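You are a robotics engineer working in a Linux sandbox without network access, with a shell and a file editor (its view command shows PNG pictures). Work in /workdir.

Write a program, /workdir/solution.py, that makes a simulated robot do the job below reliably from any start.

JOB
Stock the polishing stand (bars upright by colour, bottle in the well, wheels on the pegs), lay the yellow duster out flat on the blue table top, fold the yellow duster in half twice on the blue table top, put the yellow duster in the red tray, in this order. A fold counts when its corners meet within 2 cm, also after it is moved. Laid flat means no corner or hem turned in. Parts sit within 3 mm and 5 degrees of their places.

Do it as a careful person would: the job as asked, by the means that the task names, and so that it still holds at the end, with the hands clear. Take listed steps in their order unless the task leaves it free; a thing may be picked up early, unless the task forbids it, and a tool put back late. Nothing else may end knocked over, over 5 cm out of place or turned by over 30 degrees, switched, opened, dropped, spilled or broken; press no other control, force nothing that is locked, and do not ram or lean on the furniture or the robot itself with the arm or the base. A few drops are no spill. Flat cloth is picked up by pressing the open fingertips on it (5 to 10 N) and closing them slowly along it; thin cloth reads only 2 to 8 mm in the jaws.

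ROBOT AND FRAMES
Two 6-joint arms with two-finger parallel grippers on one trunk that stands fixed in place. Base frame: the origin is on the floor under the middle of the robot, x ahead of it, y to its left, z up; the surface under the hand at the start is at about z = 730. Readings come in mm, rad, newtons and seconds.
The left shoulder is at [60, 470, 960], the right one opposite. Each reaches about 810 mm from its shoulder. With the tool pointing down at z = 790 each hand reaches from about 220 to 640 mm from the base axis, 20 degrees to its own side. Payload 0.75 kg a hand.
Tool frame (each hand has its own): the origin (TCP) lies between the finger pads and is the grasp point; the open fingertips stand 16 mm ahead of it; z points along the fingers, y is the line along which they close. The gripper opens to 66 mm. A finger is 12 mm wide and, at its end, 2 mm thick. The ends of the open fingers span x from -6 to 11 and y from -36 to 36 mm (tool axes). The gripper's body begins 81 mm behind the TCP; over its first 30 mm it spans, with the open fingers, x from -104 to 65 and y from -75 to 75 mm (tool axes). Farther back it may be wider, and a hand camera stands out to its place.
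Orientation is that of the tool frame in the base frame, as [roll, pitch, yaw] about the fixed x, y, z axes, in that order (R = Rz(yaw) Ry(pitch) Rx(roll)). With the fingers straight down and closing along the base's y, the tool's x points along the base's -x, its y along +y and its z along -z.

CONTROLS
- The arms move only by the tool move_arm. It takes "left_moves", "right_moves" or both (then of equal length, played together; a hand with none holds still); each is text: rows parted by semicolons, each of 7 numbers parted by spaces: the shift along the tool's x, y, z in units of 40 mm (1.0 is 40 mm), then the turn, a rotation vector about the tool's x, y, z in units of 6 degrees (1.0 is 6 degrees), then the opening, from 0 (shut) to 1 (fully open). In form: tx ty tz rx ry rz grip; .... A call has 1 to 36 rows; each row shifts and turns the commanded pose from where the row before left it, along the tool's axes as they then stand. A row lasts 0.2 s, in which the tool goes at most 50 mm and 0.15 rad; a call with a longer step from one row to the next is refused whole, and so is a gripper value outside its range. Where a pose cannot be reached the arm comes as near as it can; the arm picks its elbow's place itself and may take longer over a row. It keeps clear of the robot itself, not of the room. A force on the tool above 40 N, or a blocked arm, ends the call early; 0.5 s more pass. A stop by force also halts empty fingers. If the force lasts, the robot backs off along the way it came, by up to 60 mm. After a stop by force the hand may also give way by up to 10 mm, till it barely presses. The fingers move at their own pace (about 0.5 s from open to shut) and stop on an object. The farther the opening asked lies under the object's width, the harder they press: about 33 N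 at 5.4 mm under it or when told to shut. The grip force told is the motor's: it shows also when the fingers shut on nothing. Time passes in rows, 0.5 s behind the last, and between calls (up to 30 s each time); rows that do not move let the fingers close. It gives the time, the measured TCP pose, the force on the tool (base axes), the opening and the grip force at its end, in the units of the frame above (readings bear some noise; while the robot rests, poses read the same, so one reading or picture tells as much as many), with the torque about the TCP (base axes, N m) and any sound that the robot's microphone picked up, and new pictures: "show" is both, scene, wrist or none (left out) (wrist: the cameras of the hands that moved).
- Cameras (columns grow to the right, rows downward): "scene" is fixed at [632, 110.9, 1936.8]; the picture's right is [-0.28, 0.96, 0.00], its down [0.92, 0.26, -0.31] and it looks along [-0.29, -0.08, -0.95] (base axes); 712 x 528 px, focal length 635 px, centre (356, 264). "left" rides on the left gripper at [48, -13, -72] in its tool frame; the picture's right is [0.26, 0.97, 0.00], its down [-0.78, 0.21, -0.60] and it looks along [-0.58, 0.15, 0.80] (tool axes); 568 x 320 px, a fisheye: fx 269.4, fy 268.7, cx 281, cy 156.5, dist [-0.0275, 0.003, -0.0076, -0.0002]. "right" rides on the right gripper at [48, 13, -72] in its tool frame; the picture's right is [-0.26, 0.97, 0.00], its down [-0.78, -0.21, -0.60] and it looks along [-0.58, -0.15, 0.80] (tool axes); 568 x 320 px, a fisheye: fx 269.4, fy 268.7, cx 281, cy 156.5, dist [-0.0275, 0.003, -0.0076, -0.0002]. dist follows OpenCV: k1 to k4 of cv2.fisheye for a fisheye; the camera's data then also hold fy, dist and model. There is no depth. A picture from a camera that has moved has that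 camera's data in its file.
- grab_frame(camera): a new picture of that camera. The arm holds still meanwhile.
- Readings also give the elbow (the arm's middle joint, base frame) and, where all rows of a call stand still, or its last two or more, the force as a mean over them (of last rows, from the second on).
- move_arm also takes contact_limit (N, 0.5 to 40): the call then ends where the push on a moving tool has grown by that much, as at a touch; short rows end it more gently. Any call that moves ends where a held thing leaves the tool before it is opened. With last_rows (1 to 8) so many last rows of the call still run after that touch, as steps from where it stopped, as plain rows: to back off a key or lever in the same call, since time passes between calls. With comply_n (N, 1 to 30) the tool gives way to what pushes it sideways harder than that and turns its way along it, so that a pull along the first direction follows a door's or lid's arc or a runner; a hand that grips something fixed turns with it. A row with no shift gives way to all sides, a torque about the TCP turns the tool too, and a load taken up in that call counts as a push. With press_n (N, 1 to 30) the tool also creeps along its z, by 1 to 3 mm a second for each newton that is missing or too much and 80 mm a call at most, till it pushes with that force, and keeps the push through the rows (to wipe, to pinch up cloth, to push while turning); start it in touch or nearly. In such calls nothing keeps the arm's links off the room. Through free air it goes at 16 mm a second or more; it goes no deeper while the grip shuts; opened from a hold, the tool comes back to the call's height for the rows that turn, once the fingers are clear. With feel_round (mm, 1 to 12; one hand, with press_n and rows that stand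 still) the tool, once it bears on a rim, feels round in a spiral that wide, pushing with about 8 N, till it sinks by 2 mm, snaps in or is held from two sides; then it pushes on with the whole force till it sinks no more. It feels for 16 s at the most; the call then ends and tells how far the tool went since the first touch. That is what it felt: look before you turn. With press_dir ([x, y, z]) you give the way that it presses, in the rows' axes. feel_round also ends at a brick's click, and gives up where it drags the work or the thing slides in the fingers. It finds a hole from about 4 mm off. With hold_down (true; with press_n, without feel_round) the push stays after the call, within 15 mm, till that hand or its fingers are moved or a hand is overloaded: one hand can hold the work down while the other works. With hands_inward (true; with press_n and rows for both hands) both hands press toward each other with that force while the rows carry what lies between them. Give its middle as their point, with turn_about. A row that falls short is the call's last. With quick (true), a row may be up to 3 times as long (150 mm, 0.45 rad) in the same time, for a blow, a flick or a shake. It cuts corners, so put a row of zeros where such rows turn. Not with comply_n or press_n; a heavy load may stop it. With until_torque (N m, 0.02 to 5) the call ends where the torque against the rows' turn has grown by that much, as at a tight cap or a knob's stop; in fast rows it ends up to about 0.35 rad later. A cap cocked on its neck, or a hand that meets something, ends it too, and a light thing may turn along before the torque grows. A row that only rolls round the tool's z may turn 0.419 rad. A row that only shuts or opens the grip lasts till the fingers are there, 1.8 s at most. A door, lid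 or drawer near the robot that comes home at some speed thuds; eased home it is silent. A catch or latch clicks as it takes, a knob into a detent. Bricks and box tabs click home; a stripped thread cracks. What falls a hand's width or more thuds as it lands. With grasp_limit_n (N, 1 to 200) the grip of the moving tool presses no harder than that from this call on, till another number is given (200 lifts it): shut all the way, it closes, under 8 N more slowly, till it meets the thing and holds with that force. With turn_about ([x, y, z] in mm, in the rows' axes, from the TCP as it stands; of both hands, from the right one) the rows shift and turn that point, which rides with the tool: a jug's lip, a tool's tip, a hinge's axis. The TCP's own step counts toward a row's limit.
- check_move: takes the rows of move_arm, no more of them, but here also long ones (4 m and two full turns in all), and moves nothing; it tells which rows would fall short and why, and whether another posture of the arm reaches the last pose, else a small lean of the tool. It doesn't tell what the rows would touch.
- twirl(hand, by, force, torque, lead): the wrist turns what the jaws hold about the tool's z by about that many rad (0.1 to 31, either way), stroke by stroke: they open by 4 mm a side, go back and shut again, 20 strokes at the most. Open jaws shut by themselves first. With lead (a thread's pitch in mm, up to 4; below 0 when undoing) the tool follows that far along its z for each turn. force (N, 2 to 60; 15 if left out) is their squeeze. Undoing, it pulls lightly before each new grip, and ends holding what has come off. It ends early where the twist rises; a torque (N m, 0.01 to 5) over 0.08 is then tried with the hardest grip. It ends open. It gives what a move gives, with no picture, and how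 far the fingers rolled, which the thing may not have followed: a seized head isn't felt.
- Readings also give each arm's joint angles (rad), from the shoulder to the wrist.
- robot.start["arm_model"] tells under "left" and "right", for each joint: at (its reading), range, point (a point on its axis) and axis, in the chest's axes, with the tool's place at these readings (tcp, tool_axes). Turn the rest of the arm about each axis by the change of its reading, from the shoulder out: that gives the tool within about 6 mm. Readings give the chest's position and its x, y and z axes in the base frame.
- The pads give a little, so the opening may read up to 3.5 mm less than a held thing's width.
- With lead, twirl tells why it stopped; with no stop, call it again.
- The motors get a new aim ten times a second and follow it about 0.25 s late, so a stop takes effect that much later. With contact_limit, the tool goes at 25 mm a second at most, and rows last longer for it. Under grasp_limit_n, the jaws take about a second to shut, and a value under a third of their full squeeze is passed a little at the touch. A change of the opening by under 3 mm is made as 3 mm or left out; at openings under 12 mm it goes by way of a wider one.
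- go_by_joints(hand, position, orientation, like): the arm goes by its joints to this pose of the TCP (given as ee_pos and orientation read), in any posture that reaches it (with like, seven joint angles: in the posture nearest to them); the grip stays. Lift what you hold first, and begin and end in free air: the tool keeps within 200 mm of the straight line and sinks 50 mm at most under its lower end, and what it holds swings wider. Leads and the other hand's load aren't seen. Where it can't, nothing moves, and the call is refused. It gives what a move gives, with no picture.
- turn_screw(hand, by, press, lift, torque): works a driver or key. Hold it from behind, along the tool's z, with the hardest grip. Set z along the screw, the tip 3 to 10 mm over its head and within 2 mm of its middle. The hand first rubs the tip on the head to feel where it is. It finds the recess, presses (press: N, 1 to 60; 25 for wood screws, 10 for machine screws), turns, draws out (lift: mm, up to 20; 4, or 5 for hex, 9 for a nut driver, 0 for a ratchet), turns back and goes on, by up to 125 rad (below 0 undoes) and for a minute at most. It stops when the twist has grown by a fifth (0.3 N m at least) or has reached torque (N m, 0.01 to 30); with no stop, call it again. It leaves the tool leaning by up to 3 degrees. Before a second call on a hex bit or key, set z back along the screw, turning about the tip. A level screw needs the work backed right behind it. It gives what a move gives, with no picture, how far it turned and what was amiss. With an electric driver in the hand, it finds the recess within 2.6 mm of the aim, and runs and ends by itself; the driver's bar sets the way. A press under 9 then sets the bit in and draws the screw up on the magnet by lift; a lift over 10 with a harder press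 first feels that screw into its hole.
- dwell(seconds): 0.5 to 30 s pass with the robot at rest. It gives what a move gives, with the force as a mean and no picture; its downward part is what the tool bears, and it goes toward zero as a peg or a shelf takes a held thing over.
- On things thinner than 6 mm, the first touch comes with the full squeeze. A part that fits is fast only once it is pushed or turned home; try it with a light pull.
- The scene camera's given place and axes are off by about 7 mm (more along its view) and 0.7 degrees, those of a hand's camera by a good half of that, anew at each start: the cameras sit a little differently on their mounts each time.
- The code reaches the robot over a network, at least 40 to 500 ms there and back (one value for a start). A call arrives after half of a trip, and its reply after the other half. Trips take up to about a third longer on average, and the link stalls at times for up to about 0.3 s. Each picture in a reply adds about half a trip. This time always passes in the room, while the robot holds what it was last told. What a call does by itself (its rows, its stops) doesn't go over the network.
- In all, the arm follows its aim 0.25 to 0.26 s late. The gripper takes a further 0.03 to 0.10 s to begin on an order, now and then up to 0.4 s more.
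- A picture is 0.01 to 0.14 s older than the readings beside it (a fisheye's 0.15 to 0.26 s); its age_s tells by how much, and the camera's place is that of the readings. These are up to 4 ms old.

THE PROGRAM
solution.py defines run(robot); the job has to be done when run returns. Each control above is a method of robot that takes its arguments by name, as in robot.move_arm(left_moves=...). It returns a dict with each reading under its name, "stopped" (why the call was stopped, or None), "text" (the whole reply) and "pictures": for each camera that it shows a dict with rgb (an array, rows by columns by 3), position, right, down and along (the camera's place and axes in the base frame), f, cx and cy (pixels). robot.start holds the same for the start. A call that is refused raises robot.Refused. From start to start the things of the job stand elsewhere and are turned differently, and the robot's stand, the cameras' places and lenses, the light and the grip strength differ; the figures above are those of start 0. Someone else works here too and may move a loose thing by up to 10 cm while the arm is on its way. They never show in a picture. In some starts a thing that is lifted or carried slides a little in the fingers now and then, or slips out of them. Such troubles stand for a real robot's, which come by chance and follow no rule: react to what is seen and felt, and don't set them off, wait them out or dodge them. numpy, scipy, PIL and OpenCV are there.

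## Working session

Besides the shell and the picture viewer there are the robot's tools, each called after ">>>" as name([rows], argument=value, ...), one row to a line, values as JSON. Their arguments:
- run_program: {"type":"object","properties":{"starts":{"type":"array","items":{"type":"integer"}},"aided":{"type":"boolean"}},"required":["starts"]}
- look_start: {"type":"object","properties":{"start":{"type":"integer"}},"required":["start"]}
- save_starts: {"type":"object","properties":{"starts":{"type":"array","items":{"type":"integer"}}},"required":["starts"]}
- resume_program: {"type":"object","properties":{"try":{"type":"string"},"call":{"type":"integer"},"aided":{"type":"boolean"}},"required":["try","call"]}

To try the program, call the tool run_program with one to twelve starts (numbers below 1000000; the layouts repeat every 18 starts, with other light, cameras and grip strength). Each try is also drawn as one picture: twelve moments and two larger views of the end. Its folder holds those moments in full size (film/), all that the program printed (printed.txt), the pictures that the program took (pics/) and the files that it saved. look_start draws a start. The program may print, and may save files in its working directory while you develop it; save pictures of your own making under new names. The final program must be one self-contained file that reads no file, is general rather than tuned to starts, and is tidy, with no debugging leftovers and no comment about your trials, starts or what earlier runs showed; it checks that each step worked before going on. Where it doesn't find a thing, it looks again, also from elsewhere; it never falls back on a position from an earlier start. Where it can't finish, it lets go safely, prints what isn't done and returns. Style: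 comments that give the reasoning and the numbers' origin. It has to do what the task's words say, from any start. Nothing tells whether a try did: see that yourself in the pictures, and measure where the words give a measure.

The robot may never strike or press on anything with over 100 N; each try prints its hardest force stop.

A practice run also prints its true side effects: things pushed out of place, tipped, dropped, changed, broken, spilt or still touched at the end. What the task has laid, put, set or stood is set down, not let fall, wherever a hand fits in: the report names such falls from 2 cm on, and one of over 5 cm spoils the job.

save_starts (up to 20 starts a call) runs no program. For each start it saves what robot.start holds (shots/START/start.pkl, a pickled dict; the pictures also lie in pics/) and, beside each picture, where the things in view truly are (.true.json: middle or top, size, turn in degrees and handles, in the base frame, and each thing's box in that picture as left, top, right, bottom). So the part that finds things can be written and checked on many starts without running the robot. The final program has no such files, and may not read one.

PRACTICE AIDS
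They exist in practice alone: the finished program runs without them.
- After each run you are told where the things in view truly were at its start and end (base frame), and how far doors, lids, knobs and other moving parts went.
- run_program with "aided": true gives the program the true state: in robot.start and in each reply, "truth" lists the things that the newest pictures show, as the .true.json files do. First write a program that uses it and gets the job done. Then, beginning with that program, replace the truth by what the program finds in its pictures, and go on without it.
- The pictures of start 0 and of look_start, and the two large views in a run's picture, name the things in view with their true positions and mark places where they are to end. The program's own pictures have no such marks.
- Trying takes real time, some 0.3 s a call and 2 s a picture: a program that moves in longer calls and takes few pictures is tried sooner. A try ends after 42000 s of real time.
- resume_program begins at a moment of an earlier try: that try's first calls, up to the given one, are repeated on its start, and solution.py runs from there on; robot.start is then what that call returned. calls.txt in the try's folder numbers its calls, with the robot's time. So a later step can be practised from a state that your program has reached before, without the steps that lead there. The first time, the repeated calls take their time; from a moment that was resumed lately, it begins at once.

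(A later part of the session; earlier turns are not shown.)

```bash
cd /workdir
cat sim/rig.py sim/sweep.py sim/j13.py sim/j6.py sim/e4.py sim/an.py; ls sim/st; sed -n '116,200p' sim/cl.py
```

```text
"""the program's own motions on the model"""
from cl import *
from dry import *
import lib,dry
Z=np.array([0,0,730.])
def cloth_truth(*a): pass
lib.cloth_truth=cloth_truth
def outline(X,tri):
    im=np.zeros((1000,900),np.uint8)
    for t in tri: cv2.fillConvexPoly(im,np.rint((X[t,:2]+(0,300))*8).astype(np.int32),1,shift=3)
    P=gaussian_filter1d(max(cv2.findContours(im,cv2.RETR_EXTERNAL,cv2.CHAIN_APPROX_NONE)[0],key=len)[:,0]-(0,300.),2.0,axis=0,mode='wrap')
    if cross(P,np.roll(P,-1,0)).sum()<0: P=P[::-1]
    c=Cloth.__new__(Cloth); a=np.r_[0,np.cumsum(norm(P-np.roll(P,-1,0)))]
    c.outline=np.array([np.interp(np.arange(0,a[-1],STEP),a[:-1],x) for x in P.T]).T; c.area=cross(P,np.roll(P,-1,0)).sum()/2
    c.middle=mask_pixels(im).mean(0)-(0,300); c.free=np.ones(len(c.outline),bool); return c
def draw(s,X=None,az=35,el=28,scale=1.5,centre=None,size=(420,300),hands=True):
    X=s.X() if X is None else X; c=(X.min(0)+X.max(0))/2 if centre is None else centre; e=np.array([np.cos(az*DEG)*np.cos(el*DEG),np.sin(az*DEG)*np.cos(el*DEG),np.sin(el*DEG)]); r=unit(np.cross(UP,e)); u=np.cross(e,r)
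    pr=lambda P:np.c_[(P-c)@r*scale+size[0]/2,-(P-c)@u*scale+size[1]/2,(P-c)@e]; V=pr(X); im=np.full((size[1],size[0],3),(120,140,170),np.uint8); zb=np.full(im.shape[:2],-1e9); L=unit(np.array([.3,-.4,.85]))
    for t in s.tri:
        A=V[t]; x0,y0=np.floor(A[:,:2].min(0)).astype(int).clip(0); x1,y1=np.minimum(np.ceil(A[:,:2].max(0)).astype(int)+1,size); M=np.c_[A[:,:2],np.ones(3)]
        if x1<=x0 or y1<=y0 or abs(np.linalg.det(M))<1: continue
        yy,xx=np.mgrid[y0:y1,x0:x1]; b=np.dstack([xx,yy,np.ones_like(xx)])@np.linalg.inv(M); z=b@A[:,2]; m=(b.min(2)>=-1e-6)&(z>zb[y0:y1,x0:x1])
        n=unit(np.cross(X[t[1]]-X[t[0]],X[t[2]]-X[t[0]])); col=np.array((250,215,60) if n@e>0 else (250,150,70))*(0.62+0.38*(n@L)*np.sign(n@e))
        zb[y0:y1,x0:x1][m]=z[m]; im[y0:y1,x0:x1][m]=(col*np.where(b.min(2)[m]<0.025,0.8,1)[:,None]).astype(np.uint8)
    for k,i in enumerate([0,N*(N-1),N*N-1,N-1]): q=tuple(V[i,:2].astype(int).tolist()); cv2.circle(im,q,2,(255,0,255),-1); cv2.putText(im,str(k),(q[0]+3,q[1]),0,.35,(120,0,120),1)
    for n in s.aim if hands else ():
        p,R,w=s.hand(n)
        for side in (1,-1): cv2.polylines(im,[pr(p+np.array([(-9,side*w/2,-24),(-1.4,side*w/2,16),(8.2,side*w/2,16),(14,side*w/2,-24)])@R.T)[:,:2].astype(np.int32)],False,(0,0,0),1)
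    return im
class Rig:
    def __init__(r,ck='109_start54/ck236.pkl',**k):
        w=r.w=restore('/workdir/runs/'+ck); s=r.s=Sim(tray=w.tray.p[:2],**k); r.held={}; r.film=[]; r.every=0; r.count=0; r.view={}
        w.play=r.play; w.hold_still=r.still; w.press=r.press; w.fly=r.fly; w.park=r.park; w.duster=lambda h=0: outline(s.X(),s.tri); w.look=lambda *a:None; w.rig=r
    def flat(r,turn=0,yaw=0.,shift=(0,0),seed=0,noise=0.):
        s=r.s; s.setX(s.x0*1000@rot_z(turn*np.pi/2+yaw).T+(*(r.w.bed+shift),1.3)); s.rest=np.random.default_rng(seed).normal(0,noise*DEG,len(s.rest)); s.th[:]=0; r.park(); s.row({},0.3)
    def crease(r,corner,kind,angle):
        """a set that makes a corner stand up"""
        s=r.s; ij=np.array(np.divmod(s.H[:,:2],N)).transpose(1,2,0); d=np.abs(ij-[(0,0),(N-1,0),(N-1,N-1),(0,N-1)][corner]); k=d.sum(2)
        if corner%2: s.rest[(k==kind).all(1)]=angle*DEG
        else: s.rest[(d.max(2)==kind).all(1)]=0.8*angle*DEG; s.rest[(d[...,0]==d[...,1]).all(1)&(d.max((1,2))<=kind)]=0*angle*DEG
    def snap(r,**k): r.film.append(draw(r.s,**{**r.view,**k}))
    def park(r,*arms):
        for a in arms or r.w.arms: r.s.put(a.name,np.array([0,1000. if a.name=='left' else -1000,500]),DOWN,66); a.width=a.opening=66; r.s.pins.pop(a.name,None); r.held.pop(a.name,None)
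    def fly(r,arm,goal,opening=None,**k):
        arm.width=arm.opening=arm.opening if opening is None else opening; r.s.put(arm.name,goal.p-Z,goal.R,arm.width); arm.read_q=arm.solve(goal)-arm.offset
    def press(r,arm,force,way):
        s,n,P=r.s,arm.name,arm.pose; w=s.hand(n)[2]; U=s.under(n,P.p-Z,P.R,w); tipz=[(P.p-Z+P.R@(x,side*(w/2+1),16))[2] for side in (1,-1) for x in (-1.4,8.2)]
        if n in r.held: U=[(side,o,[h for h in hits if h[0]<z+1]) for (side,o,hits),z in zip(U,tipz)]
        gaps=np.array([z-(1+1.5*len(h) if h else 0) for z,(_,_,h) in zip(tipz,U)]); P=P.raised(-gaps.min()); gaps-=gaps.min()
        items=[(t,b,P.R.T@(o+(0,0,1.2+1.9*i)-P.p+Z)-(0,side*w/2,0),side) for k,(side,o,hits) in enumerate(U) if gaps[k//2*2:k//2*2+2].min()<1.6 for i,(_,t,b) in enumerate(hits) if r.all_layers or i==len(hits)-1]
        for k in (0,2):
            if not U[k][2] and not U[k+1][2]: s.ext[n]=U[k][0]
        s.row({n:(P.p-Z,P.R,s.aim[n][2]*1000)},0.15); s.fix(n,items); s.row({},0.1); arm.read_q=arm.solve(P)-arm.offset; r.held.pop(n,None)
    all_layers=True
    def still(r,openings,rows=1,**o): r.play({a:[a.pose]*rows for a in openings},{a:np.resize(v,rows) for a,v in openings.items()},pressing=True)
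    def play(r,paths,openings=None,pressing=False,**o):
        s=r.s; count=max(map(len,paths.values())); s.lag=not pressing and not openings and all(a.name in r.held for a in paths)
        for a in paths:
            if not pressing and a.name not in r.held: s.pins.pop(a.name,None)
        for i in range(count):
            goals={}; shut=[]
            for a,path in paths.items():
                P=path[min(i,len(path)-1)]; ws=np.atleast_1d((openings or {}).get(a,a.opening)); wd=ws[min(i,len(ws)-1)]; n=a.name
                if wd>0 and n in r.held: r.held.pop(n); s.pins.pop(n,None)
                if wd==0 and a.opening>0: shut.append(a)
                a.opening=wd; a.width=wd if n not in r.held else a.width; goals[n]=(P.p-Z,P.R,8. if a in shut else r.held.get(n,wd)); a.read_q=a.solve(P)-a.offset
            idle=not s.pins and np.abs(s.v).max()<30*s.P['dt'] and all(g[0][2]-25>s.X()[:,2].max() and s.hand(n)[0][2]-25>s.X()[:,2].max() for n,g in goals.items())
            if idle:
                for n,g in goals.items(): s.put(n,*g)
                continue
            s.kick=0
            for a in paths:
                if pressing and i<2 and a.name in s.pins and a.name not in r.held and goals[a.name][2]<s.hand(a.name)[2]:
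                    p,R,wd=s.hand(a.name); L=(s.X()-p)@R; s.kick=s.kick+25*((np.abs(L[:,0]-3.4)<26)&(np.abs(L[:,1])<wd/2-10))
            s.row(goals); s.kick=0
            for a in shut:
                k=s.clamp(a.name); a.width=1+1.3*k if k else 0; r.held[a.name]=2.5*k+0.5; s.aim[a.name][2]=r.held[a.name]/1000
            r.count+=1
            if r.every and r.count%r.every==0: r.snap()
        if s.lag: s.row({},0.5); s.lag=False
    def report(r,tag=''):
        r.park(); r.s.row({},0.4); c=r.w.duster(); m,ahead,size=c.frame(); C=r.s.corners(); local=np.c_[(C[:,:2]-m)@np.array([ahead,left_of(ahead)]).T,C[:,2]]
        g=[(round(norm(C[i]-C[j])),round(norm((C[i]-C[j])[:2]))) for i in range(4) for j in range(i) if norm(C[i]-C[j])<120]
        print('=',tag,np.round(local).astype(int).tolist(),'top',round(r.s.X()[:,2].max()),'GAP',g if len(g)<3 else np.max(g,0),np.round(size),'t %.0f'%(time.time()-T0),flush=True); return c
T0=time.time()
"""python3 sweep.py name seconds : random trials of job() from name.py on cached strips; appends to name.log"""
from rig import *
import io,contextlib,pickle,json
exec(open('/workdir/dev/folds.py').read()); name=sys.argv[1]; rng=np.random.default_rng(); U=lambda a,b: round(float(rng.uniform(a,b)),1); pick=lambda *v: v[rng.integers(len(v))]
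def peek(*a): pass
def strip(k):
    g=np.random.default_rng(k); mu=round(g.uniform(.55,.9),2); P=dict(c=[14,15,16,17,18,20][k//2],yld=round(g.uniform(40,55)),mut=mu,muc=mu,b=.2); r=Rig(**P); r.w.settle=lambda *a:0; f='/workdir/sim/st/%d.pkl'%k; r.park()
    if not os.path.exists(f):
        r.flat(noise=4,turn=k%2,seed=k); f1c(r.w,r.w.duster(),pitch=35,x=295); r.report(); pickle.dump(r.s.save(),open(f,'wb'))
    r.s.load(pickle.load(open(f,'rb'))); return r,{**P,'turn':k%2,'k':k}
def gaps(r):
    C=r.s.corners(); D=C[:,None]-C; return round(norm(D).max(),1),round(norm(D[...,:2]).max(),1)
def slip_off(w,arms,way,far):
    widths=np.array([13.,22.]); w.play({a:[a.pose.moved(a.pose.R[:,1]*-np.sign(a.pose.R[:2,1]@way)*x/2) for x in widths] for a in arms},{a:widths for a in arms})
    w.play({a:through([a.pose,a.pose.moved(np.r_[far*way,4]),a.pose.moved(np.r_[(far+15)*way,50])],14) for a in arms})
def slip_off(w,arms,way,far): r=w.rig; r.s.P['air']=60; r.park(); r.s.row({},0.2); r.s.P['air']=.5
def hung(r,a): return tips(a)[2]-730-r.s.X()[:,2].min()+rng.normal(0,3)
exec(open(name+'.py').read())
if __name__=='__main__':
  while time.time()-T0<float(sys.argv[2]):
    out=io.StringIO(); P={}
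    with contextlib.redirect_stdout(out):
        try: r,P=strip(int(rng.integers(12))); job(r,r.w,r.w.duster(),P); r.report(); P['g3'],P['g2']=gaps(r); P['top']=round(r.s.X()[:,2].max()); P['line']=out.getvalue().strip().split('\n')[-1]
        except Lost: P['g3']=P['g2']=99
    print(json.dumps(P),file=open(name+'.log','a'))
def strip(k):
    g=np.random.default_rng(k+100); mu=round(g.uniform(.55,.9),2); P=dict(c=[13,14,15,16,17,19][k//2],yld=round(g.uniform(40,55)),mut=mu,muc=mu,b=.2); r=Rig('124_start64/ck255.pkl',**P); w=r.w; w.settle=lambda *a:0; f='/workdir/sim/st/b%d.pkl'%k; r.park()
    if not os.path.exists(f):
        r.flat(noise=4,turn=k%2,seed=k); w.let_go=lambda *a: slip_off(w,0,0,0); w.fold_across(w.duster()); r.report(); pickle.dump(r.s.save(),open(f,'wb')); del w.let_go
    r.s.load(pickle.load(open(f,'rb'))); return r,{**P,'turn':k%2,'k':k}
B=dict(lean0=(10,10),lift1=(68,10),lean1=(10,14),pull=(5,7),z1=(35,7),gape=(52,7),zs=(22,5),part=(.68,.08),z2=(10,2),lean2=(42,4),lean3=(50,8),hang=(118,8),p0=(0,12),p1=(0,12),extra=(80,25),speed=(20,5),high=(28,8),drop=(.85,.06),yaw=(0,12))
def fit(n=300,part=0.3):
    L=[json.loads(l) for l in open(name+'.log')][-n:] if os.path.exists(name+'.log') else []
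    m,sd=np.array(list(B.values()),float).T
    if len(L)<100: return m,sd
    g=np.array([l['g3'] for l in L]); k=np.array([l['k'] for l in L]); rank=np.array([np.mean(g[k==k[i]]<g[i])+0.5/np.sum(k==k[i]) for i in range(len(L))])
    A=np.array([[l[x] for x in B] for l in L])[rank<part]; return A.mean(0),np.maximum(A.std(0),0.55*sd)
def job(r,w,c,P):
    m,sd=fit(); a=dict(zip(B,(m+sd*rng.normal(0,1,len(m)).clip(-1.8,1.8)).round(2).tolist())); P.update(a); wide(w,c,err=rng.normal(0,2,2),**a)
def two(r,w,cloth,lift,z2,twist,tension,pitch,speed,extra,inset2,la,lb,anew):
    middle, ahead, size = cloth.frame(); along = left_of(ahead); a,b = w.left,w.right; inset=12
    centre, depth = cloth.chord(middle, ahead, 24)
    C = cloth.chord(centre - (depth / 2 - 25) * ahead, along, 12)[0] - (25 - inset) * ahead + rng.normal(0,2,2)
    h = angle_of(ahead) / DEG; deep=0.5*lift+10-z2; z1=deep+z2-20; E = C + (depth - inset-inset2) * ahead+ rng.normal(0,2,2)
    w.pinch(a, tips_at(at(C, 0), h * DEG, la*DEG), 46)
    glide(w, a, [(*C, lift, h, la+15, 0), (*C, z1, h, la+5, 0)], 12)
    w.fly(b,tips_at(at(E,90),h*DEG,-lb*DEG,twist*DEG),66); glide(w,b,[(*E,z2,h,-lb,-twist)],20,False); widths = closing(66, 7)
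    if anew: w.hold_still({a: [30, 66]}, 2); C=C+8*ahead; z1=z2; glide(w,a,[(*C,z2,h,la,twist)],14,False)
    w.hold_still({x: widths for x in ([a,b] if anew else [b])}, len(widths)); w.check_hold(a,b); r.snap()
    up=z1-z2; hang=150-deep
    def pose(P,t,z,f,lean,tw,up): p=(1-f)*tw+f*pitch; q=p*DEG*f; return tips_at(at(P+(t+up*np.sin(q))*along,z+up*np.cos(q)),h*DEG,lean*DEG,-p*DEG)
    def move(st): rows=paced(st,speed)[1:]; w.bear({a:[pose(C,*x,la+5*(1-x[2])*(1-anew),twist*anew,up) for x in rows],b:[pose(E+x[2]*tension*ahead,*x,-lb,-twist,0) for x in rows]}); r.snap()
    move([(0,z2,0),(-10,hang+20,1)]); top=hang+20; hang=hung(r,b)
    lay = [(hang + extra, hang + 20), (hang, .84 * hang), (0.72 * hang, 0.7 * hang), (0.45 * hang, 0.54 * hang), (0.2 * hang, 0.3 * hang), (5, 22), (0, 10)]
    move([(-10,top,1)]+[(150-s,z,1) for s,z in lay]); slip_off(w,[a,b],along,deep+5)
def job(r,w,c,P):
    a=dict(lift=pick(45,55,70),z2=pick(8,14),twist=pick(0,0,25),tension=pick(0,3,6),pitch=pick(0,20,38),speed=pick(14,25),extra=pick(50,90),inset2=pick(12,22,35),la=pick(0,30),lb=pick(0,25),anew=pick(0,1)); P.update(a)
    two(r,w,c,**a)
"""python3 e4.py jN "k list" "call" out"""
import sys; A=sys.argv[:]
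from sweep import *
import sweep; FILM=[]
def peek(w,tag): w.rig.snap(); print("  ",tag,w.rig.s.corners().astype(int).tolist())
sweep.peek=peek
for k in eval(A[2]):
    r,P=strip(k); w=r.w; c=w.duster(); print(P); r.view=dict(az=30,el=25,scale=1.5)
    try: exec(A[3]); r.report('end'); r.snap(az=45,el=45,scale=2)
    except Lost: print('lost'); r.snap()
    FILM+=r.film
show(FILM,int(A[5]) if len(A)>5 else 5,0.75,out='/workdir/v/%s.png'%A[4])
import json,sys,numpy as np
R=[json.loads(l) for l in open('/workdir/sim/'+sys.argv[1]+'.log')]
if len(sys.argv)>2: R=[r for r in R if eval(sys.argv[2],{},r)]
key=sys.argv[3] if len(sys.argv)>3 else 'g3'
print(len(R),'median',np.median([r[key] for r in R]),'ok',np.mean([r[key]<20 for r in R]).round(2),'lost',sum(r[key]==99 for r in R))
for k in R[-1]:
    if k in ('g3','g2','line','top','k'): continue
    Q=[r for r in R if k in r]; v=np.array([r[k] for r in Q]); g=np.array([r[key] for r in Q]); u=np.unique(v)
    if len(u)==1: continue
    groups=[(str(x),v==x) for x in u] if len(u)<6 else [('%.3g..%.3g'%(a,b),(v>=a)&(v<=b)) for a,b in zip(np.percentile(v,[0,25,50,75]),np.percentile(v,[25,50,75,100]))]
    print(k.ljust(7),' | '.join('%s: %.0f %d%%'%(n,np.median(g[m]),100*np.mean(g[m]<20)) for n,m in groups))
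0.pkl
1.pkl
10.pkl
11.pkl
2.pkl
3.pkl
4.pkl
5.pkl
6.pkl
7.pkl
8.pkl
9.pkl
b2.pkl
b3.pkl
b6.pkl
b7.pkl
b8.pkl
b9.pkl
h0.pkl
h1.pkl
h10.pkl
h11.pkl
h2.pkl
h3.pkl
h4.pkl
h5.pkl
h6.pkl
h7.pkl
h8.pkl
h9.pkl
```

```bash
cd /workdir; cat dev/dry.py; cat dev/t82.py; cat src/45_room.py; grep -n "def hand_points" -A14 src/*.py | cut -d- -f3- ; grep -n "PLATFORM\|^HAND_BODY\|^FLIGHT" src/00_head.py src/30_world.py | head
```

```text
"""dry run helpers: restore a checkpoint with a fake robot that follows paths exactly"""
from off import *
import types
def restore(path):
    w=Folder.__new__(Folder); w.left=Arm.__new__(Arm); w.right=Arm.__new__(Arm); w.arms=(w.left,w.right); w.sightings=[]
    class U(pickle.Unpickler):
        def persistent_load(s,i): return Pose(i[1],i[2]) if i[0]=='Pose' else getattr(w,i[1]) if i[0]=='Arm' else Part(i[1],Pose(i[2],i[3])) if i[0]=='Part' else None
    d=U(open(path,'rb')).load(); w.__dict__.update(d['w'])
    for k,v in d['arms'].items(): getattr(w,k).__dict__.update(v)
    w.truth=d['truth']; w.log=[]
    def play(paths,openings=None,pressing=False,**o):
        for arm,path in paths.items():
            qs=np.array([arm.q]+[arm.solve(p) for p in path]); jump=np.abs(np.diff(qs,axis=0)).max()
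            if jump>0.5: print('   JUMP',arm.name,jump.round(2))
            arm.read_q=arm.solve(path[-1])-arm.offset
            if openings and arm in openings: arm.width=arm.opening=max(2.5,np.atleast_1d(openings[arm])[-1])
        w.log.append(paths)
    def still(openings,rows=1,**o):
        for arm,v in openings.items(): arm.width=arm.opening=max(2.5,np.atleast_1d(v)[-1])
    w.play=play; w.hold_still=still; w.press=lambda arm,f,way: play({arm:[arm.pose.raised(-9)]})
    return w
def note(*a):
    if a[0] not in ('pressed','pinched') or (a[0]=='pressed' and VERB): print('  ',*[('%.2f'%x if isinstance(x,float) else x) for x in a])
VERB=False
lib.note=note
import traceback; lib.traceback=traceback
from dry import *
import dry,sys
lib.cloth_truth=lib.report=lambda *a:None
if len(sys.argv)<2: lib.note=lambda *a: print('    ',*a) if 'TIGHT' in a[0] else None
def put(c,m2,angle,scale=(1,1)):
    c=copy.copy(c); m,a,sz=c.frame(); c.outline=((c.outline-m)@np.c_[a,left_of(a)]*scale)@rot_z(angle)[:2,:2].T+m2; c.middle=np.array(m2,float); return c
flat=cloth_in(load('/workdir/runs/101_start41/v223.pkl')); strip=cloth_in(load('/workdir/runs/135_start64/v273.pkl'))
seen=set()
for run in list(range(48,58))+[61,62]:
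    cks=sorted(glob.glob('/workdir/runs/109_start%d/ck*.pkl'%run)); w=restore(cks[1]); key=tuple(np.round((w.table.p[:2]-(43,30))/50))
    if key in seen: continue
    seen.add(key); out=[]
    w.look=lambda *a: types.SimpleNamespace(number=0)
    def stats(tag):
        cols=w.obstacles(); s=tag
        for arm in w.arms:
            P=[p for l in w.log for p in l.get(arm,[])]
            if P: s+=' %s(%.2f %d %d)'%(arm.name[0],min(arm.room(p) for p in P),min(cols.clearance(p(hand_points(8))) for p in P),min(p(HAND_BODY)[:,2].min() for p in P)-730)
        out.append(s); w.park(); w.log=[]
    try:
        w.fold_first(put(flat,w.bed,0)); end=(w.log[-2][w.left][-1](PINCH)+w.log[-2][w.right][-1](PINCH))[:2]/2; stats('f1')
        w.swivel(put(strip,end+(53,0),0)); mid=(w.log[-3][w.left][-1](PINCH)+w.log[-3][w.right][-1](PINCH))[:2]/2; stats('sw')
        w.fold_second(put(strip,mid,-np.pi/2)); stats('f2')
        w.face_tray(put(strip,(SPINE_X+50,mid[1]),0,(1,.5))); g=w.log[-2][w.left][-1](PINCH)[:2]; stats("pl"); w.even_out(put(strip,g,0,(1,.5))); stats("ev")
        w.into_tray(put(strip,(g[0],w.lane[1]-143),0,(1,.5))); stats("tray")
    except Lost: print('LOST',traceback.format_exc()[-400:])
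    print(w.table.p[:2].round(),' | '.join(out))
# ---------------------------------------------------------------- keeping the hand clear

TIP_X = 3.4                             # the middle of the fingertips along the tool's x
FLIGHT = 105.0                          # over the table; the tallest thing, the bottle in its well, is 86


def spaced(*ranges):
    return np.array(list(itertools.product(*(np.linspace(a, b, int((b - a) / 14) + 2) if b > a else [a]
                                             for a, b in ranges))))


# The gripper's body as described, and a box round the camera.
HAND_BODY = np.vstack([spaced((-104, 65), (-75, 75), (-81, -81)), spaced((30, 72), (-34, 34), (-61, -61)),
                       spaced((72, 72), (-34, 34), (-110, -75)), spaced((65, 65), (-75, 75), (-125, -95)),
                       spaced((-104, -104), (-40, 40), (-125, -95)), spaced((45, 45), (-40, 40), (-200, -140))])


def hand_points(width):
    """Points on the hand in the tool frame. The fingers widen and thicken from their tips on."""
    fingers = [(x, side * (width / 2 + out), TIP - up) for up in range(0, 76, 6) for side in (-1, 1)
               for x in (-1.4 - 0.19 * up, 8.2 + 0.15 * up) for out in (0.0, 2 + 0.6 * up)]
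    return np.vstack([fingers, HAND_BODY])


class Columns:
    """Obstacles as upright columns: (pose, half sizes, rounding, top over the table) each."""

    def __init__(self, columns):
        self.middles = np.array([pose.p[:2] for pose, *_ in columns])
        self.turns = np.exp(-1j * np.array([pose.yaw for pose, *_ in columns]))
        self.halves, self.radii, self.tops = (np.array([column[k] for column in columns], float) for k in (1, 2, 3))

    def clearance(self, points):
        local = ((points[:, None, :2] - self.middles) @ (1, 1j)) * self.turns
        dx, dy = np.abs(local.real) - self.halves[:, 0], np.abs(local.imag) - self.halves[:, 1]
        aside = np.hypot(dx.clip(0), dy.clip(0)) + np.maximum(dx, dy).clip(None, 0) - self.radii
        over = points[:, 2:] - TABLE_Z - self.tops
        return (np.hypot(aside.clip(0), over.clip(0)) + np.maximum(aside, over).clip(None, 0)).min()


class Pilot(Finder):
    """Moves the hands between the things."""

    def obstacles(self, but=None):
        stand = self.stand
        columns = [(on_table(PLATFORM_X - 500, 0), (500, 590), 0, PLATFORM_Z - TABLE_Z),
                   (self.table * Pose((TABLE_HALF[0] + 470, 0, 0)), (500, 2000), 0, 2000),    # the wall's rails
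                   (stand * Pose((np.mean(RACK[:2]), np.mean(RACK[2:]), 0)),
                    (np.ptp(RACK[:2]) / 2, np.ptp(RACK[2:]) / 2), 0, RACK_TOP),
                   (stand * Pose((*WELL, 0)), (0, 0), WELL_RADIUS, RACK_TOP)]
        columns += [(stand * Pose((*peg, 0)), (0, 0), 5, PEG_TOP) for peg in PEGS]
        columns += [(self.tray * Pose(R=rot_z(k * np.pi / 2)) * Pose((TRAY_HALF - 3, 0, 0)), (3, TRAY_HALF), 0, TRAY_RIM)
                    for k in range(4)]
        for part in self.loose + self.seated:
            if part is but:
                continue
            top = part.points[:, 2].max() - TABLE_Z
            if part.upright and part.kind != "bar":
                columns.append((part.pose, (0, 0), SHAPES[part.kind][:, 0].max(), top))
            else:
                (x, y), size, angle = cv2.minAreaRect(part.points[:, :2].astype(np.float32))
                columns.append((on_table(x, y, angle * DEG), np.divide(size, 2), 0, top))
        return Columns(columns)

    def fly(self, arm, goal, load=np.zeros((0, 3)), opening=None, but=None):
        """Swing to a goal, by the lowest arc that keeps the hand and its load (tool frame) clear."""
        columns, here = self.obstacles(but), arm.pose
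        points = np.vstack([hand_points(max(arm.width, opening or 0)), load])
        enough = min(15.0, columns.clearance(here(points)) - 3, columns.clearance(goal(points)) - 3)
        ways = []
        for height in (0, FLIGHT + 10, FLIGHT + 50, FLIGHT + 100):
            a, b = (pose.raised(max(0.0, TABLE_Z + height - pose(points)[:, 2].min())) for pose in (here, goal))
            path = (line(here, a) if a.p[2] > here.p[2] else []) + arm.swing(b, a)
            path += line(b, goal) if b.p[2] > goal.p[2] else []
            ways.append((min(columns.clearance(pose(points)) for pose in path), path))
            if ways[-1][0] > enough:
                break
        return self.play({arm: max(ways, key=lambda way: way[0])[1]}, None if opening is None else {arm: opening})
src/45_room.py:18:def hand_points(width):
    """Points on the hand in the tool frame. The fingers widen and thicken from their tips on."""
    fingers = [(x, side * (width / 2 + out), TIP - up) for up in range(0, 76, 6) for side in (-1, 1)
               for x in (-1.4 - 0.19 * up, 8.2 + 0.15 * up) for out in (0.0, 2 + 0.6 * up)]
    return np.vstack([fingers, HAND_BODY])


class Columns:
    """Obstacles as upright columns: (pose, half sizes, rounding, top over the table) each."""

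    def __init__(self, columns):
        self.middles = np.array([pose.p[:2] for pose, *_ in columns])
        self.turns = np.exp(-1j * np.array([pose.yaw for pose, *_ in columns]))
        self.halves, self.radii, self.tops = (np.array([column[k] for column in columns], float) for k in (1, 2, 3))

src/00_head.py:16:PLATFORM_X, PLATFORM_Z = 182.0, 836.0   # front edge and top of the slab that carries the arms
src/30_world.py:129:            view.cover(box_points(-240, PLATFORM_X, -590, 590, PLATFORM_Z - 60, PLATFORM_Z), 0)
src/30_world.py:263:            if (pose.p[2] > TABLE_Z + lowest and arm.room(pose) > 0.03 and pose.p[0] > PLATFORM_X + 60
```

```bash
cd /workdir/dev; cat > t84.py <<'E'
from dry import *
w=restore('/workdir/runs/142_start89/ck359.pkl'); print(w.lane,w.bed,w.left.hand,w.left.upper,w.left.fore,w.left.low,w.left.high); cols=Columns([(on_table(PLATFORM_X - 500, 0), (500, 590), 0, PLATFORM_Z - TABLE_Z)])
def table(arm,y,heading,lean):
    print(arm.name,'y',y,'head',heading,'lean',lean)
    for x,z in ((340,24),(380,24),(420,24),(480,110),(540,150),(590,150)):
        s='  x%d '%x
        for p in (0,15,30,45,55):
            P=tips_at(at((x,y),z),heading*DEG,lean*DEG,-np.sign(heading)*p*DEG); q=arm.solve(P)
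            assert P.R[0,2]>=-1e-9
            s+='| %5.2f %4.1f %3.1f c%-3d'%(arm.room(P),q[3],q[4],min(99,cols.clearance(P(hand_points(8))),P(HAND_SHAPE[:-8])[:,2].min()-730))
        print(s)
for y in (137,-10):
    table(w.right,y-60,90,34); table(w.right,y-60,90,15);table(w.left,y+60,90,-6)
E
python3 t84.py
```

```text
(np.float64(47.48931897643658), np.float64(417.568847107809)) [418.7 227.5] 199.72308329284326 305.83644321761267 300.02594887775956 [-3.  -1.7  0.5 -2.   0.2 -3. ] [3.  1.2 2.8 2.  2.1 3. ]
right y 77 head 90 lean 34
  x340 |  0.29  0.6 0.5 c49 |  0.04  0.3 0.2 c39 | -0.04 -1.4 0.2 c22 | -0.04 -2.0 0.4 c5  | -0.14 -2.1 0.6 c-9 
  x380 |  0.22  0.6 0.6 c49 |  0.12  0.4 0.3 c39 | -0.08 -1.0 0.1 c29 | -0.06 -2.1 0.4 c17 | -0.20 -2.2 0.6 c0  
  x420 |  0.13  0.6 0.7 c49 |  0.21  0.4 0.4 c39 | -0.06 -0.4 0.1 c29 | -0.05 -2.0 0.3 c17 | -0.24 -2.2 0.5 c0  
  x480 | -0.09  0.4 1.2 c99 |  0.22  0.3 0.7 c99 |  0.20  0.0 0.4 c99 |  0.00 -1.0 0.2 c99 |  0.09 -1.9 0.3 c86 
  x540 | -0.27  0.4 1.3 c99 | -0.27  0.3 1.1 c99 |  0.18  0.1 0.7 c99 |  0.12 -0.3 0.3 c99 |  0.01 -1.2 0.2 c99 
  x590 | -0.27  0.5 1.3 c99 | -0.27  0.3 1.1 c99 | -0.27  0.1 0.9 c99 |  0.09 -0.1 0.5 c99 |  0.06 -0.6 0.3 c99 
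right y 77 head 90 lean 15
  x340 |  0.14  0.2 1.0 c80 |  0.23 -0.2 0.8 c56 |  0.26 -0.7 0.7 c32 |  0.22 -1.1 0.7 c14 |  0.17 -1.4 0.8 c-8 
  x380 |  0.03  0.2 1.1 c80 |  0.16 -0.1 0.8 c69 |  0.21 -0.6 0.7 c56 |  0.19 -1.1 0.7 c32 |  0.14 -1.4 0.8 c12 
  x420 | -0.27  0.2 1.4 c80 |  0.06 -0.1 0.9 c69 |  0.14 -0.5 0.7 c56 |  0.14 -1.1 0.6 c32 |  0.11 -1.4 0.7 c12 
  x480 | -0.27  0.2 1.5 c99 | -0.27 -0.0 1.3 c99 |  0.12 -0.3 0.9 c99 |  0.20 -0.8 0.7 c99 |  0.20 -1.2 0.7 c98 
  x540 | -0.27  0.2 1.6 c99 | -0.27 -0.0 1.4 c99 | -0.27 -0.2 1.2 c99 |  0.02 -0.6 0.9 c99 |  0.12 -0.9 0.7 c99 
  x590 | -0.27  0.2 1.6 c99 | -0.27 -0.0 1.4 c99 | -0.27 -0.2 1.2 c99 | -0.27 -0.5 1.0 c99 | -0.27 -0.7 0.9 c99 
left y 197 head 90 lean -6
  x340 |  0.41 -0.1 0.6 c83 |  0.14  0.4 0.3 c56 |  0.16  1.5 0.4 c21 |  0.08  1.9 0.7 c1  |  0.01  2.0 0.9 c-9 
  x380 |  0.48 -0.1 0.7 c99 |  0.18  0.3 0.4 c91 |  0.12  1.4 0.3 c60 |  0.01  2.0 0.6 c36 | -0.09  2.1 0.8 c6  
  x420 |  0.56 -0.1 0.8 c99 |  0.23  0.2 0.4 c91 |  0.09  1.3 0.3 c67 | -0.02  2.0 0.5 c36 | -0.16  2.2 0.8 c16 
  x480 |  0.58 -0.1 1.1 c99 |  0.55  0.1 0.7 c99 |  0.25  0.5 0.5 c99 |  0.21  1.5 0.4 c99 |  0.04  2.0 0.6 c99 
  x540 |  0.43 -0.1 1.4 c99 |  0.61  0.0 1.0 c99 |  0.41  0.3 0.6 c99 | -0.11  1.1 0.4 c99 |  0.25  1.7 0.5 c99 
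  x590 |  0.01 -0.1 1.6 c99 |  0.45  0.0 1.1 c99 |  0.48  0.3 0.7 c99 |  0.15  0.9 0.4 c99 |  0.19  1.6 0.4 c99 
right y -70 head 90 lean 34
  x340 |  0.25  1.1 0.4 c49 |  0.00  1.9 0.2 c39 | -1.04 -3.0 0.3 c22 | -0.71 -2.7 0.6 c5  | -0.62 -2.6 0.9 c-9 
  x380 |  0.32  1.0 0.5 c49 |  0.04  1.5 0.2 c39 | -1.02  3.0 0.3 c29 | -0.83 -2.8 0.6 c17 | -0.73 -2.7 0.8 c0  
  x420 |  0.40  0.9 0.6 c49 |  0.09  1.2 0.3 c39 | -0.72  2.7 0.2 c29 | -0.94 -2.9 0.5 c17 | -0.83 -2.8 0.7 c0  
  x480 |  0.47  0.7 0.9 c99 |  0.33  0.7 0.5 c99 | -0.00  0.9 0.2 c99 | -1.12 -3.1 0.2 c99 | -0.90 -2.9 0.4 c86 
  x540 |  0.33  0.6 1.1 c99 |  0.48  0.5 0.8 c99 |  0.20  0.6 0.4 c99 | -0.13  1.6 0.1 c99 | -1.08 -3.1 0.2 c99 
  x590 | -0.27  0.5 1.4 c99 |  0.31  0.5 0.9 c99 |  0.32  0.5 0.5 c99 | -0.04  0.9 0.2 c99 | -0.80  2.8 0.1 c99 
right y -70 head 90 lean 15
  x340 |  0.44  0.3 0.6 c80 |  0.18 -0.2 0.4 c56 |  0.15 -1.2 0.3 c32 |  0.26 -1.7 0.6 c14 |  0.12 -1.9 0.8 c-8 
  x380 |  0.46  0.3 0.7 c80 |  0.22 -0.1 0.4 c69 |  0.12 -1.1 0.3 c56 |  0.22 -1.8 0.5 c32 |  0.05 -1.9 0.7 c12 
  x420 |  0.39  0.3 0.8 c80 |  0.29 -0.0 0.5 c69 |  0.11 -0.9 0.3 c56 |  0.22 -1.8 0.5 c32 |  0.00 -2.0 0.7 c12 
  x480 |  0.37  0.2 1.1 c99 |  0.51  0.0 0.8 c99 |  0.30 -0.4 0.5 c99 |  0.21 -1.3 0.4 c99 |  0.24 -1.8 0.5 c98 
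  x540 | -0.27  0.2 1.6 c99 |  0.38  0.0 1.0 c99 |  0.47 -0.2 0.7 c99 |  0.23 -0.9 0.4 c99 |  0.24 -1.5 0.4 c99 
  x590 | -0.27  0.2 1.6 c99 | -0.03  0.1 1.3 c99 |  0.36 -0.1 0.8 c99 |  0.26 -0.6 0.5 c99 |  0.19 -1.3 0.4 c99 
left y 50 head 90 lean -6
  x340 |  0.44 -0.1 0.8 c83 |  0.15  0.3 0.6 c56 |  0.11  0.9 0.6 c21 |  0.46  1.3 0.7 c1  |  0.39  1.5 0.9 c-9 
  x380 |  0.37 -0.1 0.9 c99 |  0.26  0.3 0.7 c91 | -0.02  0.8 0.6 c60 |  0.43  1.4 0.7 c36 |  0.37  1.6 0.8 c6  
  x420 |  0.29 -0.1 1.0 c99 |  0.36  0.2 0.7 c91 | -0.15  0.7 0.6 c67 |  0.39  1.3 0.6 c36 |  0.34  1.6 0.8 c16 
  x480 |  0.22 -0.1 1.4 c99 |  0.40  0.1 1.0 c99 |  0.23  0.5 0.8 c99 | -0.03  1.0 0.6 c99 |  0.33  1.4 0.7 c99 
  x540 | -0.27 -0.1 1.7 c99 |  0.14  0.1 1.3 c99 |  0.40  0.4 0.9 c99 |  0.04  0.8 0.7 c99 |  0.02  1.2 0.7 c99 
  x590 | -0.27 -0.1 1.7 c99 | -0.27  0.1 1.5 c99 |  0.21  0.3 1.1 c99 |  0.23  0.7 0.7 c99 | -0.15  1.1 0.6 c99 
```

```bash
cd /workdir
cat > sim/q1.py <<'E'
"""touchdown of one hanging half with a set corner"""
from cl import *
import itertools
def trial(rows,kind,angle,mu,c=17,lag=0.27):
    s=Sim(c=c,yld=85,mut=mu,muc=mu,tray=(2000,2000)); h=292/12; ij=np.array(np.divmod(np.arange(NV),N)).T; u=ij[:,0]-6
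    x0,z0=rows[0]; X=np.c_[x0+np.sign(u)*1.3,(ij[:,1]-6)*h,z0+22-np.abs(u)*h]; s.setX(X)
    H=ij[s.H[:,:2]]; mid=(H[:,:,0]==6).all(1); s.th[mid]=-3.0; s.rest[mid]=-1.6
    d=np.abs(H-(0,12))
    if kind<3: s.rest[(d.sum(2)==kind).all(1)]=np.radians(angle)
    else: s.rest[(d[:,:,0]==1).all(1)&(d[:,:,1].max(1)<=2)]=np.radians(angle)
    held=np.flatnonzero((np.abs(u)<=1)&((ij[:,1]<=1)|(ij[:,1]>=11))); P=np.array([x0,0,z0],float); off=X[held]-P
    def go(goal,T,air=None):
        nonlocal P
        was=go.aim; go.aim=goal; m=int(T/0.04)
        for j in range(m):
            v=(was+(j+1)/m*(goal-was)-P)*lag/50
            for i in range(50):
                s.step(); P=P+v; s.x[held]=P+off; s.v[held]=v
    go.aim=P.copy(); s.P['air']=12; go(P.copy(),0.6); s.P['air']=.5
    for x,z in rows[1:]: go(np.array([x,0,z],float),0.2)
    go(go.aim,0.6); C=s.corners(); return int(C[3,0]),int(C[2,0]),int(C[0,0]),int(C[1,0])
def pace(st,speed):
    st=np.array(st,float); L=np.r_[0,np.cumsum(np.linalg.norm(np.diff(st,axis=0),axis=1))]; m=np.linspace(0,L[-1],int(L[-1]/speed)+2)[1:]
    return list(np.array([np.interp(m,L,a) for a in st.T]).T)
tail=[(57,71),(25,43),(3,26),(0,26)]
V=dict(slow=[(187,150)]+pace([(187,150),(175,129),(127,109),(91,91)]+tail,20),
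 mid=[(187,145)]+pace([(187,145),(127,109),(91,91)]+tail,45),
 q1=[(187,145),(112,109),(70,79)]+pace([(70,79)]+tail[1:],25),
 q2=[(187,145),(85,88)]+pace([(85,88)]+tail,30),
 q3=[(100,150),(190,145),(190,145),(100,95)]+pace([(100,95)]+tail,30),
 q4=[(100,150),(190,145),(120,100)]+pace([(120,100)]+tail,30),
 q5=[(70,150),(130,145),(190,145),(150,100)]+pace([(150,100),(100,90)]+tail,30))
if __name__=='__main__':
  for name in sys.argv[1:]:
    t=time.time(); print(name,[trial(V[name],k,a,mu)[0] for mu in (.5,.9) for k,a in ((1,85),(2,85),(3,85),(3,0))],round(time.time()-t),flush=True)
E
cd sim; (timeout 500 python3 q1.py slow mid q1 q5 > a.txt 2>&1 &) ; timeout 500 python3 q1.py q2 q3 q4; sleep 25; cat a.txt
```

```text
q2 [86, 110, 110, 111, 111, 111, 111, 112] 14
q3 [107, 107, 107, 104, 112, 112, 112, 112] 19
q4 [110, 110, 111, 111, 112, 111, 113, 112] 17
slow [87, 62, 109, 111, 113, 112, 111, 113] 18
mid [86, 61, 109, 110, 113, 113, 111, 111] 13
q1 [85, 109, 110, 110, 88, 111, 111, 111] 12
q5 [86, 109, 109, 110, 112, 111, 112, 112] 16
```

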